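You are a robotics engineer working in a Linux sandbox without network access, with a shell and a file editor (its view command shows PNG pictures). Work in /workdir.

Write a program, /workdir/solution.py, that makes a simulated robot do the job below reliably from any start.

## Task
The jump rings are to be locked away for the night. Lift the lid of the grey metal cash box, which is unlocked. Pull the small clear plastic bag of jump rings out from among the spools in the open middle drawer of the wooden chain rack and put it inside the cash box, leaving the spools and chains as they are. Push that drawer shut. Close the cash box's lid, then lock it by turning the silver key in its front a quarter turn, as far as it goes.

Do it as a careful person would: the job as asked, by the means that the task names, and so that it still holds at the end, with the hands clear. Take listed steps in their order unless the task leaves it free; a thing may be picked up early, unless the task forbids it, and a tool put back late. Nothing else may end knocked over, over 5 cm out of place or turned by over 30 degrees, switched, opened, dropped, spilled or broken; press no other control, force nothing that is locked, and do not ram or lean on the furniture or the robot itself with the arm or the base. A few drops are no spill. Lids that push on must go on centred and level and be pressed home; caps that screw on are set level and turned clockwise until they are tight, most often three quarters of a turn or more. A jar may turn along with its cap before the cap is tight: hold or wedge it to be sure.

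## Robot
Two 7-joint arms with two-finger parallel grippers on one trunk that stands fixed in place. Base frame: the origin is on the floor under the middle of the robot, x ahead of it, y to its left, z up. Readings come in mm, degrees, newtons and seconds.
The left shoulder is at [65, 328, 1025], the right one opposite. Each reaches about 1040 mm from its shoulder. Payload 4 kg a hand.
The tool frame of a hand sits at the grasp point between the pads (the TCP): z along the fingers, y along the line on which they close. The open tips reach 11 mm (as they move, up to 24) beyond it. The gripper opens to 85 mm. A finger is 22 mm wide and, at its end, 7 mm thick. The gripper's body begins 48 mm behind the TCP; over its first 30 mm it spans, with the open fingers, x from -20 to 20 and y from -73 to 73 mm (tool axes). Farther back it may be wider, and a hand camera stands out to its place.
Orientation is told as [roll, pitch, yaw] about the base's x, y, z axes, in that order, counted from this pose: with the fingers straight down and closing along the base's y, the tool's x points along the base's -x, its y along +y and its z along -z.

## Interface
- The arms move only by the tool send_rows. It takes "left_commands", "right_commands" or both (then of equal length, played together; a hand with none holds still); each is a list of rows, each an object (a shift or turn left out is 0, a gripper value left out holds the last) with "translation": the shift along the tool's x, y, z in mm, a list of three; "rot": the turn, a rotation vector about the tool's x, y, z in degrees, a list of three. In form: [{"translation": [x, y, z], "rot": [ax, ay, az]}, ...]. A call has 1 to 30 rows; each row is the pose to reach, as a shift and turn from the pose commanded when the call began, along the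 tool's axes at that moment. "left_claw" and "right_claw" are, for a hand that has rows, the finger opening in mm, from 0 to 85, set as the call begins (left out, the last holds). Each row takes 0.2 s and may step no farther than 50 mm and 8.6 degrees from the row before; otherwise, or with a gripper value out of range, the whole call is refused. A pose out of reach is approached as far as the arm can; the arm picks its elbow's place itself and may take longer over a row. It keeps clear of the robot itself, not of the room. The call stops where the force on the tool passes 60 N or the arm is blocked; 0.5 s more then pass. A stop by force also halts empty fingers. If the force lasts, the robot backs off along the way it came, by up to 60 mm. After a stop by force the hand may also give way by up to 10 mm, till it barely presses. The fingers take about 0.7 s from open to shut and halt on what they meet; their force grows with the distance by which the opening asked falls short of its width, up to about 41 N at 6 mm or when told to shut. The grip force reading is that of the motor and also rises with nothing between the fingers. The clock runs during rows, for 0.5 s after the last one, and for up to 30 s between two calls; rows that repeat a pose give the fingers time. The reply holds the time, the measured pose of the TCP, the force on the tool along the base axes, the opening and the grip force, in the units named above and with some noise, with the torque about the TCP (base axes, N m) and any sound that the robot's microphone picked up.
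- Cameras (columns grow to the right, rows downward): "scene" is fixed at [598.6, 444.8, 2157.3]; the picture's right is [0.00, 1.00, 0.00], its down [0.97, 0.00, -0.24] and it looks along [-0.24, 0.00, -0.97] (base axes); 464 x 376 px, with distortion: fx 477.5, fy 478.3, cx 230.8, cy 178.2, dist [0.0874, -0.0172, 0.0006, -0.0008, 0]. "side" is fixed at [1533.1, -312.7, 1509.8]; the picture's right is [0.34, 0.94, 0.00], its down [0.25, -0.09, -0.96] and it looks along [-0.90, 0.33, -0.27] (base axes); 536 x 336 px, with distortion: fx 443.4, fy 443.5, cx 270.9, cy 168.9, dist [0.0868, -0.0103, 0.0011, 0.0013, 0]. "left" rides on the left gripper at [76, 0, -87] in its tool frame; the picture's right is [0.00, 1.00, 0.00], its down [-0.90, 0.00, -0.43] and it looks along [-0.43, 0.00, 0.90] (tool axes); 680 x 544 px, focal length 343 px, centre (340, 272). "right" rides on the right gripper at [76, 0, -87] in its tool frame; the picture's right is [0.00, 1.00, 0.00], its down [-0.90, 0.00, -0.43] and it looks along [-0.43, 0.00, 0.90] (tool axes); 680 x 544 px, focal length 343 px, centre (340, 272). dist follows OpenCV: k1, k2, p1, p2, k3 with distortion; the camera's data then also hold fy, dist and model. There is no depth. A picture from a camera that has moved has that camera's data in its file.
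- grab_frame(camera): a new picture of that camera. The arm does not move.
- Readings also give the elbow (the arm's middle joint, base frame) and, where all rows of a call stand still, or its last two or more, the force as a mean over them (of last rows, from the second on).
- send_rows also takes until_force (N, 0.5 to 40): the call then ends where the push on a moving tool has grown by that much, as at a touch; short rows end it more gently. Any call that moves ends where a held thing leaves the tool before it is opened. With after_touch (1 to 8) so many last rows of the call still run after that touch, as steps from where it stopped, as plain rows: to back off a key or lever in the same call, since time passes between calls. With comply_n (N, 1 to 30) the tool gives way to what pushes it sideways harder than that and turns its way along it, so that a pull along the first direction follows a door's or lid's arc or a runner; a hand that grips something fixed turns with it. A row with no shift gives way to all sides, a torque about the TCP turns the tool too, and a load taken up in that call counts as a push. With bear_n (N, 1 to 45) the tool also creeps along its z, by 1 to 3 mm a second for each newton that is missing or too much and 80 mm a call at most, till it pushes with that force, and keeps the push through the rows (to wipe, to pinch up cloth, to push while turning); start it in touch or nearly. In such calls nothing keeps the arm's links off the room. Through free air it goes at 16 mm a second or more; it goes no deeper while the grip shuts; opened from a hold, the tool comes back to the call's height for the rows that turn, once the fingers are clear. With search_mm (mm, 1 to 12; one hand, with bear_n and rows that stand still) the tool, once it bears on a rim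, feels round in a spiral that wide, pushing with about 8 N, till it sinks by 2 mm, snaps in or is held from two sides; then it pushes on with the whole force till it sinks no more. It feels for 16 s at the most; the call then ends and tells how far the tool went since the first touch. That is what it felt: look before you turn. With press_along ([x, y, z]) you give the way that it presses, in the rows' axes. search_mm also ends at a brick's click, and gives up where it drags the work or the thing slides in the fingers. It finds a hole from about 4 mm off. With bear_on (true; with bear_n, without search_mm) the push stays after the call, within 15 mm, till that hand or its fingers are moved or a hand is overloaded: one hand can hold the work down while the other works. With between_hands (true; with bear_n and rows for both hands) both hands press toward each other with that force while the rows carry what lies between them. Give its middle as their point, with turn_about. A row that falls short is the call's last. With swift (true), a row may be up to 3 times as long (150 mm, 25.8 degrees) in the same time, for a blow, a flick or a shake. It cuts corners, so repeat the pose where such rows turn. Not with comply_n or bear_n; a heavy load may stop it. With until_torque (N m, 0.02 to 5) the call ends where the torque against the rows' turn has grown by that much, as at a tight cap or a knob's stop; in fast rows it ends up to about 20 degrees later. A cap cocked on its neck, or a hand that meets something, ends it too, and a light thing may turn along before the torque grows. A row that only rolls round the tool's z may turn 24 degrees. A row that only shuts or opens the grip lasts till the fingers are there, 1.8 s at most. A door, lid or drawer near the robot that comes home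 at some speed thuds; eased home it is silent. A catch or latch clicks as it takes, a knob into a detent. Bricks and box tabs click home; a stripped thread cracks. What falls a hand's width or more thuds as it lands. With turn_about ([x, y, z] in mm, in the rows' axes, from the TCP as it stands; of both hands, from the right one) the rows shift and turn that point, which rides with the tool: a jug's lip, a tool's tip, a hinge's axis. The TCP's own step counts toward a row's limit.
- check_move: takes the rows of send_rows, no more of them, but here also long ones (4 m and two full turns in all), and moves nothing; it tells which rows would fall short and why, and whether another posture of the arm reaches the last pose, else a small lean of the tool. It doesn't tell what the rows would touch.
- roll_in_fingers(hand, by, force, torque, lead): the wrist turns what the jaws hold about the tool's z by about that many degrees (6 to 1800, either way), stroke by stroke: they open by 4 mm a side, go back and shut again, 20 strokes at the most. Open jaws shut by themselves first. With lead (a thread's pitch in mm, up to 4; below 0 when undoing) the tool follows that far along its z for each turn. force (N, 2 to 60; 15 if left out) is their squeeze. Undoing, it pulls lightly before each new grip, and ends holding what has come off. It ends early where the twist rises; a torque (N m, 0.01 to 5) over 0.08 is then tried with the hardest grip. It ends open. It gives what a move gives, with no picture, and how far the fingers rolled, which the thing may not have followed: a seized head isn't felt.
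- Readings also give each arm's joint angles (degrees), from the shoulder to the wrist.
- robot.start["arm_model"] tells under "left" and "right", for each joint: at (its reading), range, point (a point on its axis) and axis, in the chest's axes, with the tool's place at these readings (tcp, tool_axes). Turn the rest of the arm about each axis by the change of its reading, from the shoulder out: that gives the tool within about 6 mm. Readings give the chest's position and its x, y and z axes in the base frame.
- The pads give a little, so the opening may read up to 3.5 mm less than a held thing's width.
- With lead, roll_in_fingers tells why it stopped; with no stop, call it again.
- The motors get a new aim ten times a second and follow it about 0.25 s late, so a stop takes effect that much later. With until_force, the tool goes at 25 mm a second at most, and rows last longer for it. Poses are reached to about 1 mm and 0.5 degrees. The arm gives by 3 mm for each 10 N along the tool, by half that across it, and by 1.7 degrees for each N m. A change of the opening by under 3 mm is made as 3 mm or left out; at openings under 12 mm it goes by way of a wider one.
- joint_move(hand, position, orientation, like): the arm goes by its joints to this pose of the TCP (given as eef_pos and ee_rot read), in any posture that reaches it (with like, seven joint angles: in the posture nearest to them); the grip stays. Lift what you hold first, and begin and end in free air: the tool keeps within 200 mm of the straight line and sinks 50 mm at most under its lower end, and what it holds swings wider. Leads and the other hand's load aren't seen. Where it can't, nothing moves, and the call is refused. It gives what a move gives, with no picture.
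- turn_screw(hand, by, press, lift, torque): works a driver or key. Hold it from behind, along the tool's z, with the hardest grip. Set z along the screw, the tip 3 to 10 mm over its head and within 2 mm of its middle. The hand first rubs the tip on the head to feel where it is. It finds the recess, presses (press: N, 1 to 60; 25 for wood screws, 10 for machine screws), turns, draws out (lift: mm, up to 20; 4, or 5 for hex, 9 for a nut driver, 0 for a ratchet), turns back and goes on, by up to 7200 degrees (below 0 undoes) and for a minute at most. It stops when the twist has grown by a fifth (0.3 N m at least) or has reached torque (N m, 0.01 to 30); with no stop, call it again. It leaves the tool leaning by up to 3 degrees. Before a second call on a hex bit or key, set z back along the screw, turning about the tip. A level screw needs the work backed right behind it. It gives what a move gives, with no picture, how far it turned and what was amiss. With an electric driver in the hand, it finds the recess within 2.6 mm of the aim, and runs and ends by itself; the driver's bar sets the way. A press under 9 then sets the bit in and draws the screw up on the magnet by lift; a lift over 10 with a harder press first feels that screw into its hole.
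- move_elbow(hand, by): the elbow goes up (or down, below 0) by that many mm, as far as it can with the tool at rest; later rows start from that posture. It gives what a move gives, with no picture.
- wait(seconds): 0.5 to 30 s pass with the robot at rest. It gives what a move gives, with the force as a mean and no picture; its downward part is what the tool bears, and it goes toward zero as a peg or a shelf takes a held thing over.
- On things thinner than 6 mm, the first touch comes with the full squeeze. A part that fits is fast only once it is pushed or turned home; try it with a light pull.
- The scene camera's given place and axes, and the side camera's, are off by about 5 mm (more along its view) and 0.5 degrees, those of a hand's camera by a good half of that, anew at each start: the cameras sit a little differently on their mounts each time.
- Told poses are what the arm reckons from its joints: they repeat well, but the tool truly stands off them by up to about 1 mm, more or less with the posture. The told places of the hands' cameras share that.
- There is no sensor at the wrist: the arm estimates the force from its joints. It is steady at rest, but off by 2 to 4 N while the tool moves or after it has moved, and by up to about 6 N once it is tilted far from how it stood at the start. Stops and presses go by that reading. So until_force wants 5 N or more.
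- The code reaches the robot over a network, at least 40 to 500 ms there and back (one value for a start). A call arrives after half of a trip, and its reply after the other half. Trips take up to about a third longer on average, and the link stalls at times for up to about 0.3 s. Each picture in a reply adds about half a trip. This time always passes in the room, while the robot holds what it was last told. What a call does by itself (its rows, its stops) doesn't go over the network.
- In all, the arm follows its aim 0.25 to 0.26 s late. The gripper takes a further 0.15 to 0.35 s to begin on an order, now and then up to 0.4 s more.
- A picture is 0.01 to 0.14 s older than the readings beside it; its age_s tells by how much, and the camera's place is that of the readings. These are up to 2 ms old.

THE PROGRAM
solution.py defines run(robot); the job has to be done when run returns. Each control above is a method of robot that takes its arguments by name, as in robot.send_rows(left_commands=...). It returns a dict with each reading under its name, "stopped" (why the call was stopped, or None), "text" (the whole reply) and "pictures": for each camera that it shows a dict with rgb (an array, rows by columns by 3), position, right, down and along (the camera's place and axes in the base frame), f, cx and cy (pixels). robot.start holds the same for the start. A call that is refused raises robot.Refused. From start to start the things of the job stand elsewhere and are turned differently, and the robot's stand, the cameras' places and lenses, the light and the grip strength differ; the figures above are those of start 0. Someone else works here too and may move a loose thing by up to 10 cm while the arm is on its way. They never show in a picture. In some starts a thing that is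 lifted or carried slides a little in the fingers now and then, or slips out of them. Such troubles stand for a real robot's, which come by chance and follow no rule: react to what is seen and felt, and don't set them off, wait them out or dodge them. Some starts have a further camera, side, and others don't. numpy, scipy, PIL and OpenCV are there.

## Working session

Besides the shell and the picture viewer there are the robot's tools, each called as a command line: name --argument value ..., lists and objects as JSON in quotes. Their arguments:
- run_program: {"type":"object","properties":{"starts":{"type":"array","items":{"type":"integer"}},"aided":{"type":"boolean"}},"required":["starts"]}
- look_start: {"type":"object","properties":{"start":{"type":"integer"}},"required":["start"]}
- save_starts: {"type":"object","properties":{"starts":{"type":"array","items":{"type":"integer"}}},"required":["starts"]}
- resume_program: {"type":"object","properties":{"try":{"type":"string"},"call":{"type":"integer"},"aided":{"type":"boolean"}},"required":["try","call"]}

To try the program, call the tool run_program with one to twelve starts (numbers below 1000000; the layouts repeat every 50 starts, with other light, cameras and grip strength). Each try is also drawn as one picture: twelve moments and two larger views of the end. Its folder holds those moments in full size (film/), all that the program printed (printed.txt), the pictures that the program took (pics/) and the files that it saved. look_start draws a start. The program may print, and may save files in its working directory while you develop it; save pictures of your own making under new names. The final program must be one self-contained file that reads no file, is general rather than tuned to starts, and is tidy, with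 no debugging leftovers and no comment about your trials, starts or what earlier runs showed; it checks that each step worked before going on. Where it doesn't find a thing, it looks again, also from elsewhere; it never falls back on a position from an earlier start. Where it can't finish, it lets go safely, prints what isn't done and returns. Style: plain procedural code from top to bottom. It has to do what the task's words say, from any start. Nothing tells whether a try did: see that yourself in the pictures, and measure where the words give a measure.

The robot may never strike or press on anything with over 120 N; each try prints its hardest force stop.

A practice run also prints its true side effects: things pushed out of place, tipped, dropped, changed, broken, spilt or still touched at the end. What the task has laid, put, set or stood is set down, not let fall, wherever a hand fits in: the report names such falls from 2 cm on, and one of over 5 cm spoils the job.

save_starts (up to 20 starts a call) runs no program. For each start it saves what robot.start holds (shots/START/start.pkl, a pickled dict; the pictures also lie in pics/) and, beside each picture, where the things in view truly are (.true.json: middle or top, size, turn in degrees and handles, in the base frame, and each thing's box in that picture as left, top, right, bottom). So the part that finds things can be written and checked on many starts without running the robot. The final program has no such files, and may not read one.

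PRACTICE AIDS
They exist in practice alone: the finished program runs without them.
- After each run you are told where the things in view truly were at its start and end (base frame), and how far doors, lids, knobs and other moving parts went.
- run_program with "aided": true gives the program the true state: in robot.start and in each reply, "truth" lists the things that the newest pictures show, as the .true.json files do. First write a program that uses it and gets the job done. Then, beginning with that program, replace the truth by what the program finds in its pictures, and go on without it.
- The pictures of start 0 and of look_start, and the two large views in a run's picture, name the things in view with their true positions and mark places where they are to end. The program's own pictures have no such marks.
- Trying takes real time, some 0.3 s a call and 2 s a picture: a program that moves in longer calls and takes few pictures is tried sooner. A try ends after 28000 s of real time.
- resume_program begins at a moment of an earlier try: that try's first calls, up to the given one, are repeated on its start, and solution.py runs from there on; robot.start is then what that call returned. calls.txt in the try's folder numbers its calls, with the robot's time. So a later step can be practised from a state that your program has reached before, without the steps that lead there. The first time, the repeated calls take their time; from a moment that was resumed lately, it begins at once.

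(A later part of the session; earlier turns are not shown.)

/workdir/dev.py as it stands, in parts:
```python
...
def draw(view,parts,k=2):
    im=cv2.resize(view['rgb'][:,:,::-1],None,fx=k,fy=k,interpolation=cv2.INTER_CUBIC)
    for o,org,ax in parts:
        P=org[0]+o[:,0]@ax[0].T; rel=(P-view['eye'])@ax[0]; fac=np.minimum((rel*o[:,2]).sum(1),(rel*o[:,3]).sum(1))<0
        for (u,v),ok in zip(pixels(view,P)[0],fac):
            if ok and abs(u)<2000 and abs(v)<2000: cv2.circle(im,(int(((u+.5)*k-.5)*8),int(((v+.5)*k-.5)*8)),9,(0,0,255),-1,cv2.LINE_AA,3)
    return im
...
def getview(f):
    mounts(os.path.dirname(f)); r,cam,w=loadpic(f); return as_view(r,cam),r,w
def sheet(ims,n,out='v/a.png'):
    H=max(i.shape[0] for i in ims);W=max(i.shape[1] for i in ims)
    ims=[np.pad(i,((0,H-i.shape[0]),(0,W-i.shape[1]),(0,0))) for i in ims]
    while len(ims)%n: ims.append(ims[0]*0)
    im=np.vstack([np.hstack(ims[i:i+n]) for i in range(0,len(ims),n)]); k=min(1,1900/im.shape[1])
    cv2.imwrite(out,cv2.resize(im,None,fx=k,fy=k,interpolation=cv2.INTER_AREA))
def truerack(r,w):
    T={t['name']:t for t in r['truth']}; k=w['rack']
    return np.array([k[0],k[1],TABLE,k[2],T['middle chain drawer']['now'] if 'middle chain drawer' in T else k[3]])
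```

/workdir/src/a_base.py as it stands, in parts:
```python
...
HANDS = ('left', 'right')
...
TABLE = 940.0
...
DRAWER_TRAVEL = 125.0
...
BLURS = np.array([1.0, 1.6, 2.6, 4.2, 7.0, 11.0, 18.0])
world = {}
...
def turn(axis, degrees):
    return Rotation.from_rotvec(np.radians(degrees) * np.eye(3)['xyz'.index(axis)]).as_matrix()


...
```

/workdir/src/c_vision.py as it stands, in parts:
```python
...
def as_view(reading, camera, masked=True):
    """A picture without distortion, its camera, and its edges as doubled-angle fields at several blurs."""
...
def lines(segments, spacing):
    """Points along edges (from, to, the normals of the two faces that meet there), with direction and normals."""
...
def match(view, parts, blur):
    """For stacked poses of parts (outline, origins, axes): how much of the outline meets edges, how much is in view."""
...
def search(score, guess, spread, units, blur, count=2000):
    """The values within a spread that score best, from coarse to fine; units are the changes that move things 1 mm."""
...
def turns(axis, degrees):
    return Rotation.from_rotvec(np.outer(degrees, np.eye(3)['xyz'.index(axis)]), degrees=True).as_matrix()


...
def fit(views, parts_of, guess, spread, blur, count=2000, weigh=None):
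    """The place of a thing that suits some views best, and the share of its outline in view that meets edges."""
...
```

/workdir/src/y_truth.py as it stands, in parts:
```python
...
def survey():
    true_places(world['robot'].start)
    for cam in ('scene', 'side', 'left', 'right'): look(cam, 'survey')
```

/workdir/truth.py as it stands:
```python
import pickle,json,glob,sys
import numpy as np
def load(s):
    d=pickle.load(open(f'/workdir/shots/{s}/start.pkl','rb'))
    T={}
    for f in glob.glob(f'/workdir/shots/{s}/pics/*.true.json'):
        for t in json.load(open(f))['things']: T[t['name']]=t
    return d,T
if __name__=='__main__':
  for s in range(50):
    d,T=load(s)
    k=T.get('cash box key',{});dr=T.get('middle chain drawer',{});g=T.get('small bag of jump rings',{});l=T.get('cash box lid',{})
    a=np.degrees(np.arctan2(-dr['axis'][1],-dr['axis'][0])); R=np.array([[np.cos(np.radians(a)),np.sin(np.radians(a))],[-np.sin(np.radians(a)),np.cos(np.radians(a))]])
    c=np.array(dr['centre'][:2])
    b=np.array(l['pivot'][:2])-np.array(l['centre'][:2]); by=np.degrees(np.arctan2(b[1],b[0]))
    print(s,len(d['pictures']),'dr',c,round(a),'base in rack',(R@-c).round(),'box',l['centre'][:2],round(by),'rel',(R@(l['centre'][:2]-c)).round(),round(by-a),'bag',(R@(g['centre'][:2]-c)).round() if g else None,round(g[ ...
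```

View /workdir/v/a.png

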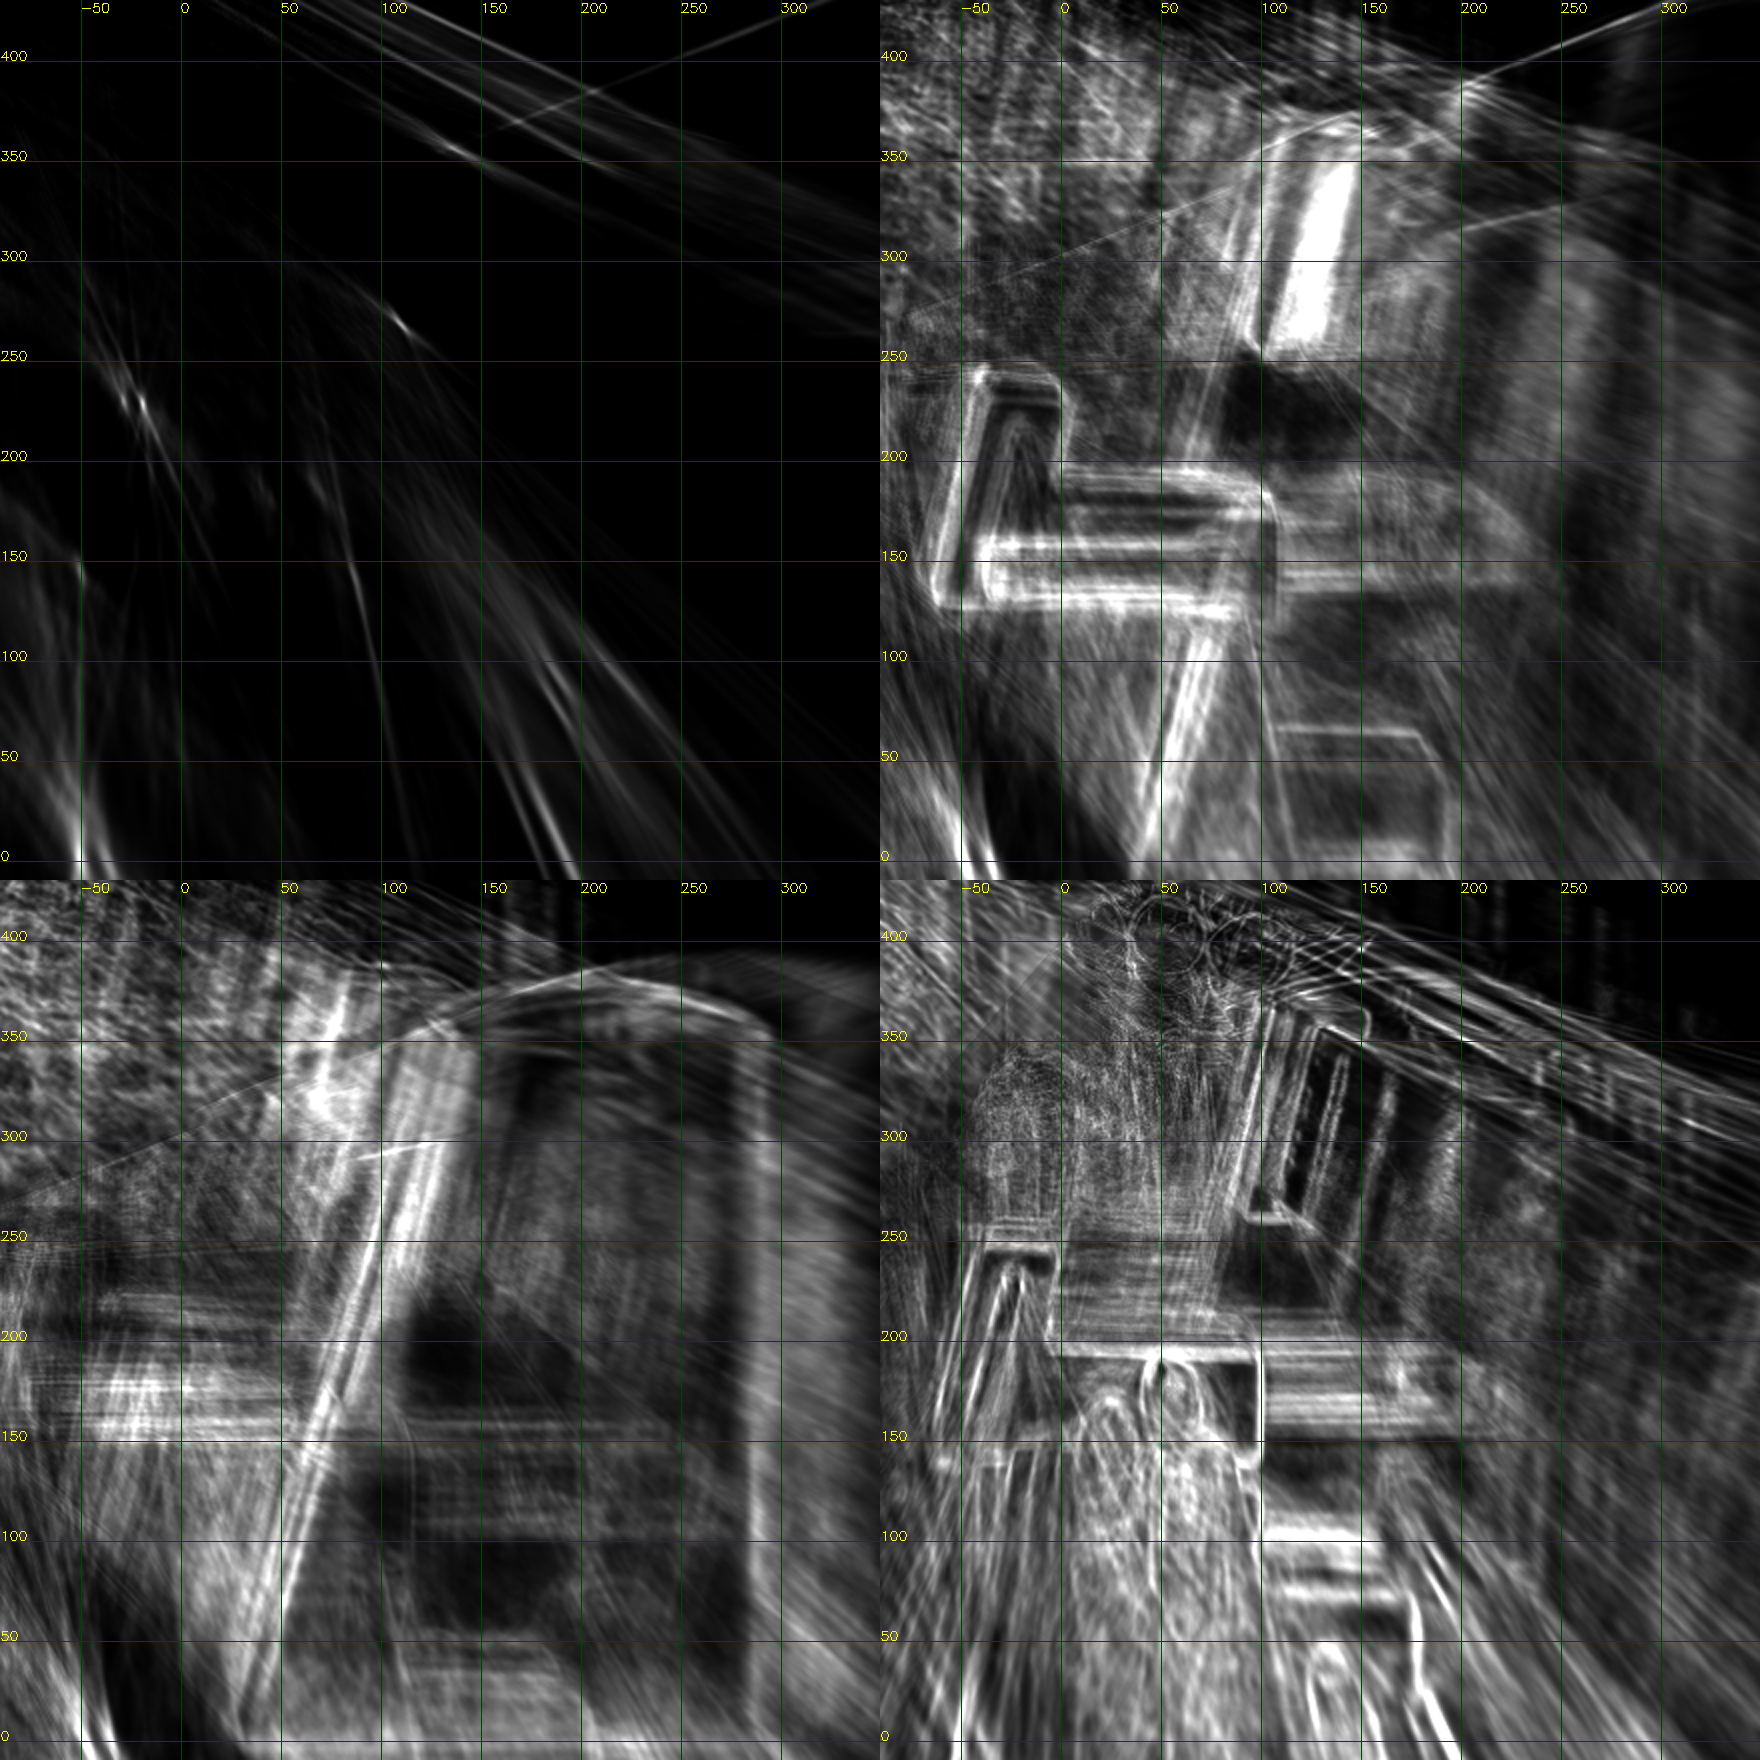

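```bash
cd /workdir; cat >> src/c_vision.py <<'E'


# ---------------------------------------------------------------- the chain rack

def board(profile, near, far):
    """The edges of a pair of side boards, whose profile (x, z) runs clockwise, between two distances from the middle."""
    out = []
    for (x, z), (u, w) in zip(profile, profile[1:]):
        for y, outward in ((near, -1), (far, 1), (-near, 1), (-far, -1)):
            out.append(((x, y, z), (u, y, w), (z - w, 0, u - x), (0, outward, 0)))
    return out


def rails(places):
    """Edges that run across the rack at (x, z)."""
    return [((x, -170, z), (x, 170, z), (-1, 0, 0), (0, 0, 1)) for x, z in places]
E
cat > track1.py <<'E'
from dev import *
import dev
D=dict(cn=172,cf=185,ax=-65,az=137,bx=-38,bz=243,cx=0,dx=-6,dz=190,ex=100,sn=197,sf=209,s0=27,s1=113,s2=205,s2z=385,s3=288,t0=94,t1=120,p0=-50,p0z=145,p1=-29,p1z=231,p2=-19,p2z=228,q0=110,q0z=268,q1=135,q1z=357,rx=80,rz=150,b0=32,b1=60)
def parts(D,sp=6):
    g=type('o',(),D)
    drawer=board([(g.ax,g.az),(g.bx,g.bz),(g.cx,g.bz)],g.cn,g.cf)+board([(g.dx,g.dz),(g.ex,g.dz)],g.cn,g.cf)+rails([(g.p0,g.p0z),(g.p1,g.p1z),(g.p2,g.p2z)])
    fr=board([(g.s0,0),(g.s1,350),(g.s2,g.s2z),(g.s3,352),(g.s3,0)],g.sn,g.sf)+board([(g.t0,260),(g.t1,366)],g.cn,g.cf)+rails([(g.q0,g.q0z),(g.q1,g.q1z)])
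    return lines(fr,sp),lines(drawer,sp)
def pose(O,values):
    origins, axes = values[:,:3], turns('z', values[:, 3])
    return [(O[0],origins,axes),(O[1],origins+axes[:,:,0]*(125-values[:,4:5]),axes)]
if __name__=='__main__':
  V=[]
  for f in sorted(glob.glob('runs/009*/*.png')):
    if not re.search('left_survey|rackover|rackpush|rackshut|right_survey',f): continue
    v,r,w=getview(f); v['fields']=v['fields'][:1]; k=truerack(r,w); V.append([v,k,k,f])
  dev.BLURS=BLURS[:1]
  def total(D):
    O=parts(D); a=np.array([match(v,pose(O,b[None]),.01) for v,t,b,f in V])[:,:,0]; return a[:,0].sum()/a[:,1].sum()
  for it in range(4):
    if it:
      O=parts(D,8)
      for e in V:
        v,t,b,f=e; e[2]=search(lambda x,bl: match(v,pose(O,x),.01)[0],t,np.array([2,2,1.5,.4,0]),(1,1,1,.45,1),.4,400)
      dv=np.array([e[2]-e[1] for e in V]); loc=np.array([(e[2]-e[1])[:3]@turn('z',e[1][3]) for e in V]); print('dev',loc.mean(0),dv.std(0))
      for e in V: e[2][:3]-=turn('z',e[1][3])@loc.mean(0)
    for k in D:
        ds=np.arange(-7,7.1,1) if it<2 else np.arange(-2,2.1,.5); D[k]=float(D[k]+ds[np.argmax([total({**D,k:D[k]+d}) for d in ds])])
    print(D,total(D),flush=True)
  sheet([draw(v,pose(parts(D,3),b[None])) for v,t,b,f in V if re.search('133/(09|16|17|04)',f)],2)
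E
sed -i 's/,rx=80,rz=150,b0=32,b1=60//' track1.py; time python track1.py
```

```text
{'cn': 176.0, 'cf': 187.0, 'ax': -66.0, 'az': 140.0, 'bx': -39.0, 'bz': 242.0, 'cx': -7.0, 'dx': 1.0, 'dz': 188.0, 'ex': 93.0, 'sn': 201.0, 'sf': 202.0, 's0': 25.0, 's1': 116.0, 's2': 208.0, 's2z': 378.0, 's3': 284.0, 't0': 95.0, 't1': 119.0, 'p0': -50.0, 'p0z': 144.0, 'p1': -29.0, 'p1z': 232.0, 'p2': -19.0, 'p2z': 229.0, 'q0': 111.0, 'q0z': 268.0, 'q1': 135.0, 'q1z': 357.0} 0.33051232
dev [ 0.1  0.3 -0.2] [1.2 1.5 1.1 0.3 0. ]
{'cn': 176.0, 'cf': 187.0, 'ax': -64.0, 'az': 140.0, 'bx': -39.0, 'bz': 242.0, 'cx': -14.0, 'dx': 8.0, 'dz': 189.0, 'ex': 86.0, 'sn': 201.0, 'sf': 202.0, 's0': 24.0, 's1': 117.0, 's2': 215.0, 's2z': 376.0, 's3': 285.0, 't0': 96.0, 't1': 120.0, 'p0': -50.0, 'p0z': 144.0, 'p1': -29.0, 'p1z': 231.0, 'p2': -19.0, 'p2z': 229.0, 'q0': 111.0, 'q0z': 268.0, 'q1': 136.0, 'q1z': 357.0} 0.45094353
dev [ 0.2  0.4 -0. ] [1.2 1.5 1.1 0.3 0. ]
{'cn': 176.0, 'cf': 186.5, 'ax': -64.0, 'az': 140.0, 'bx': -39.0, 'bz': 242.0, 'cx': -13.5, 'dx': 10.0, 'dz': 189.5, 'ex': 85.0, 'sn': 201.5, 'sf': 201.5, 's0': 23.5, 's1': 118.0, 's2': 217.0, 's2z': 374.5, 's3': 286.5, 't0': 95.5, 't1': 120.5, 'p0': -49.5, 'p0z': 144.0, 'p1': -28.5, 'p1z': 230.5, 'p2': -19.0, 'p2z': 229.5, 'q0': 111.0, 'q0z': 268.0, 'q1': 136.0, 'q1z': 357.0} 0.46165773
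dev [-0.2  0.4  0.1] [1.2 1.5 1.  0.3 0. ]
{'cn': 176.0, 'cf': 186.5, 'ax': -64.0, 'az': 140.0, 'bx': -39.0, 'bz': 242.0, 'cx': -12.5, 'dx': 12.0, 'dz': 189.5, 'ex': 85.5, 'sn': 201.5, 'sf': 201.5, 's0': 22.0, 's1': 118.5, 's2': 219.0, 's2z': 374.0, 's3': 286.5, 't0': 95.0, 't1': 120.5, 'p0': -49.5, 'p0z': 144.0, 'p1': -28.5, 'p1z': 230.5, 'p2': -19.0, 'p2z': 229.5, 'q0': 111.0, 'q0z': 268.0, 'q1': 136.0, 'q1z': 357.0} 0.46585706
real	0m47.976s
user	0m46.551s
sys	0m0.589s
```

View /workdir/v/a.png

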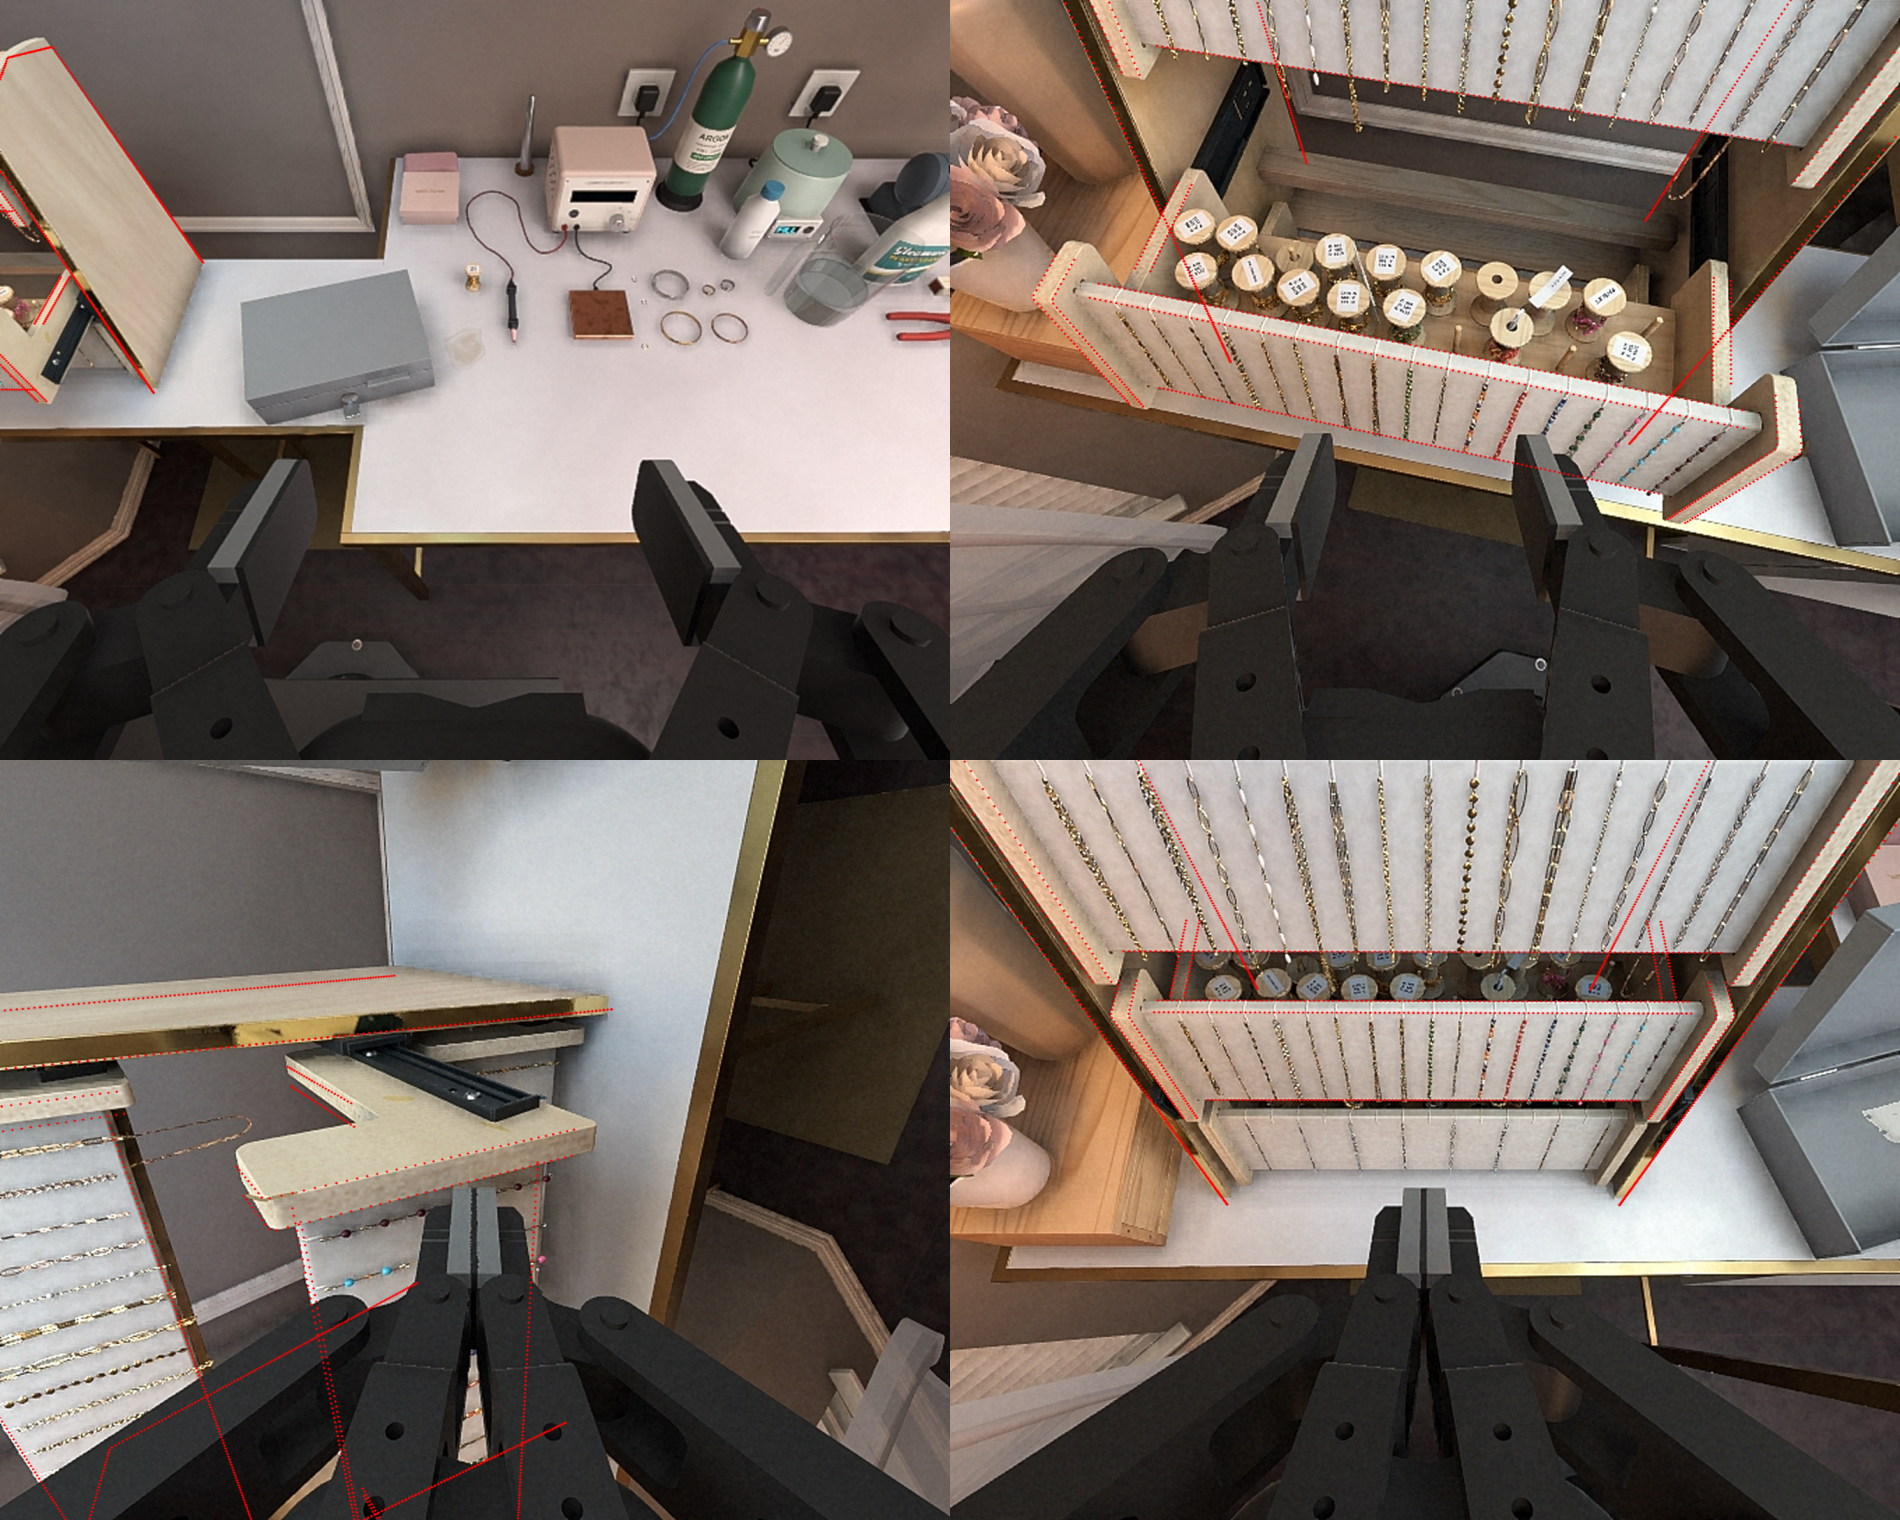

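```bash
cd /workdir; cat >> src/c_vision.py <<'E'


def rack_parts(values, spacing):
    """The outlines of the rack and its middle drawer for a stack of (x, y, z, yaw, how far the drawer is out)."""
    rack = board([(25, 0), (116, 350), (208, 380), (286, 352), (286, 0)], 200, 209)
    rack += board([(95, 260), (120, 366)], 175, 187) + rails([(111, 268), (136, 357)])
    drawer = board([(-64, 140), (-39, 242), (-5, 242)], 175, 187) + board([(0, 189), (95, 189)], 175, 187)
    drawer += rails([(-49.5, 144), (-28.5, 230.5), (-19, 229.5)])
    origins, axes = values[:, :3], turns('z', values[:, 3])
    return [(lines(rack, 2 * spacing), origins, axes),
            (lines(drawer, 1.5 * spacing), origins + axes[..., 0] * (DRAWER_TRAVEL - values[:, 4:]), axes)]
E
cat > tglobr.py <<'E'
from dev import *
from truth import load
def show(n,v,q,t,t0):
    e=v-t; print(n,e[[0,1,3]],'q %.2f'%q,'BAD' if np.abs(e[:2]).max()>25 else '','%.0fs'%(time.process_time()-t0),flush=True)
def g(views): return fit(views,rack_parts,(550,100,TABLE,0,125),(500,800,0,85,0),16,100000)
world["mount"]={h:np.zeros(3) for h in HANDS}
if sys.argv[1]=='shots':
  for s in range(50):
    d,T=load(s); dr=T['middle chain drawer']; t=np.array([*dr['centre'][:2],TABLE,np.degrees(np.arctan2(-dr['axis'][1],-dr['axis'][0])),125]); t0=time.process_time()
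    v,q=g([as_view(d,c) for c in ('scene','left')]); show(s,v,q,t,t0)
else:
  for run in sorted(glob.glob('runs/00[89]*')):
    t0=time.process_time(); X=[getview(f) for f in sorted(glob.glob(run+'/*survey.png')) if 'side' not in f]
    v,q=g([x[0] for x in X]); show(run,v,q,truerack(*X[0][1:]),t0)
E
python tglobr.py runs > o1.txt & python tglobr.py shots > o2.txt; wait; paste - - < o1.txt; paste - - - < o2.txt
```

```text
runs/008_start12 [2.3 0.3 0.4] q 0.40  4s	runs/008_start14 [-1.5 -1.1  0.4] q 0.43  4s
runs/008_start22 [ 1.4 -1.5  0.6] q 0.36  4s	runs/008_start39 [-2.3 -0.4  0.1] q 0.35  4s
runs/008_start46 [ 292.2 -284.3    3.3] q 0.13 BAD 5s	runs/008_start47 [-2.2 -2.5  0.2] q 0.41  4s
runs/009_start100 [1.4 2.  0.1] q 0.44  4s	runs/009_start107 [-0.6  1.9 -0.1] q 0.38  4s
runs/009_start108 [-0.2  0.2  0.2] q 0.44  4s	runs/009_start112 [-3.   4.7  0.8] q 0.40  4s
runs/009_start113 [0.4 3.9 0.3] q 0.35  4s	runs/009_start121 [-4.  -0.2  1.2] q 0.36  4s
runs/009_start125 [ 2.9 -2.1 -0.2] q 0.38  5s	runs/009_start133 [-1.3  0.6 -0.1] q 0.41  5s
runs/009_start136 [ 5.3 -1.6 -0.4] q 0.37  5s	runs/009_start139 [ 9.7 -5.2 -0.1] q 0.31  4s
runs/009_start142 [-0.1  0.5  0.3] q 0.39  4s	runs/009_start147 [-2.3  2.7 -0.4] q 0.39  4s
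0 [ 0.9 -6.2 -0.3] q 0.46  3s	1 [-10.8 -16.1   0.8] q 0.41  3s	2 [-1.3  5.   0.8] q 0.54  3s
3 [ -2.4 -17.8  -1.4] q 0.42  3s	4 [ 0.6 14.   0.3] q 0.42  3s	5 [-1.9 -1.4  0.1] q 0.41  3s
6 [-5.2  3.   0.8] q 0.50  3s	7 [-8.5 -7.2  0.9] q 0.40  3s	8 [ 9.2 -2.5  0.2] q 0.50  3s
9 [12.   1.5  0.7] q 0.40  3s	10 [-5.5 -7.2  0.2] q 0.47  3s	11 [10.   9.7  0. ] q 0.50  3s
12 [-1.2  7.5  0.5] q 0.55  3s	13 [ -0.9 -12.3  -0.2] q 0.46  3s	14 [-3.1 -1.8  0.6] q 0.51  3s
15 [-12.8  -6.4   0.7] q 0.43  3s	16 [-3.9  1.9  0.4] q 0.56  3s	17 [-0.2 -9.6  0. ] q 0.43  3s
18 [7.2 6.8 0.4] q 0.44  3s	19 [-5.6  8.3  0.2] q 0.43  3s	20 [ 5.6 -9.  -0.1] q 0.43  3s
21 [ 7.4 -0.4  0.8] q 0.42  3s	22 [2.5 4.9 0.1] q 0.43  3s	23 [-9.7  4.   0.2] q 0.45  3s
24 [-4.5 -8.1  1. ] q 0.55  3s	25 [ 7.7  1.1 -0.1] q 0.44  3s	26 [6.2 4.3 0.9] q 0.47  3s
27 [-11.3  -8.3   0.2] q 0.39  3s	28 [  5.3 -16.1   0.5] q 0.51  3s	29 [ 2.9 -6.3  0. ] q 0.47  3s
30 [-5.1 -8.  -0. ] q 0.44  3s	31 [-11.7   3.9  -0.1] q 0.42  3s	32 [-14.7  -3.3   0.9] q 0.45  3s
33 [ 0.7 -2.3 -0. ] q 0.43  3s	34 [-3.3 -5.6 -0.7] q 0.42  3s	35 [-1.7 -2.1  0. ] q 0.46  3s
36 [-14.1  -1.5   0.9] q 0.60  3s	37 [-0.3 12.5  0.7] q 0.44  3s	38 [-1.3 -6.6  0.3] q 0.49  3s
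39 [-1.5  8.1  0.5] q 0.47  3s	40 [-0.7  3.8  0.1] q 0.47  3s	41 [ 0.2 -0.8  0.1] q 0.51  3s
42 [ 2.  -0.4  0.3] q 0.48  3s	43 [-8.9  5.2 -0.5] q 0.48  3s	44 [-3.7 -3.6  1. ] q 0.42  3s
45 [-3.6  6.4 -0.5] q 0.41  3s	46 [-5.4 -6.6 -0.1] q 0.37  3s	47 [-4.6 -4.1  0.4] q 0.44  3s
48 [  1.  -18.7   0.4] q 0.50  3s	49 [-10.6   7.5   0.2] q 0.42  3s	  0.    0. ] q 0.43  5.3s
39 [0.5 3.6 0.  0.7] q 0.35  5.4s	40 [-1.5  4.2  0.  -0.1] q 0.42  5.5s	41 [-3.   2.5  0.  -0.4] q 0.47  5.6s
42 [-65.6 248.9   0.   -0.8] q 0.39 BAD 5.3s	43 [-12.    4.7   0.   -0.2] q 0.35  5.3s	44 [-1.4 -2.5  0.  -0.1] q 0.46  5.8s
45 [-4.7  4.1  0.  -0.4] q 0.40  6.0s	46 [-4.1 -4.7  0.   0.4] q 0.42  5.6s	47 [-4.  -6.9  0.   0.5] q 0.59  5.3s
48 [ -0.5 -19.2   0.    0.1] q 0.44  5.3s	49 [-105.2  -13.     0.  -104.6] q 0.18 BAD 5.2s	
```

```bash
cd /workdir; cat > t5.py <<'E'
from dev import *
X=[getview(f) for f in sorted(glob.glob('runs/008_start46/*survey.png')) if 'side' not in f]; t=truerack(*X[0][1:])
for b in (16,8,4,1): print(b,[np.round(np.ravel(match(x[0],rack_parts(t[None],np.clip(3*b,6,40)),b))).tolist() for x in X], [np.round(np.ravel(match(x[0],rack_parts(t[None]+(292,-284,0,3,0),np.clip(3*b,6,40)),b))).tolist() for x in X])
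sheet([draw(x[0],rack_parts(t[None],4),1) for x in X],3)
E
python t5.py
```

```text
16 [[41.0, 60.0], [8.0, 9.0], [0.0, 0.0]] [[36.0, 86.0], [18.0, 68.0], [3.0, 5.0]]
8 [[62.0, 98.0], [12.0, 16.0], [0.0, 0.0]] [[49.0, 139.0], [26.0, 112.0], [3.0, 7.0]]
4 [[76.0, 193.0], [23.0, 32.0], [0.0, 0.0]] [[63.0, 275.0], [33.0, 224.0], [3.0, 15.0]]
1 [[98.0, 388.0], [25.0, 63.0], [0.0, 0.0]] [[93.0, 552.0], [33.0, 450.0], [3.0, 30.0]]
```

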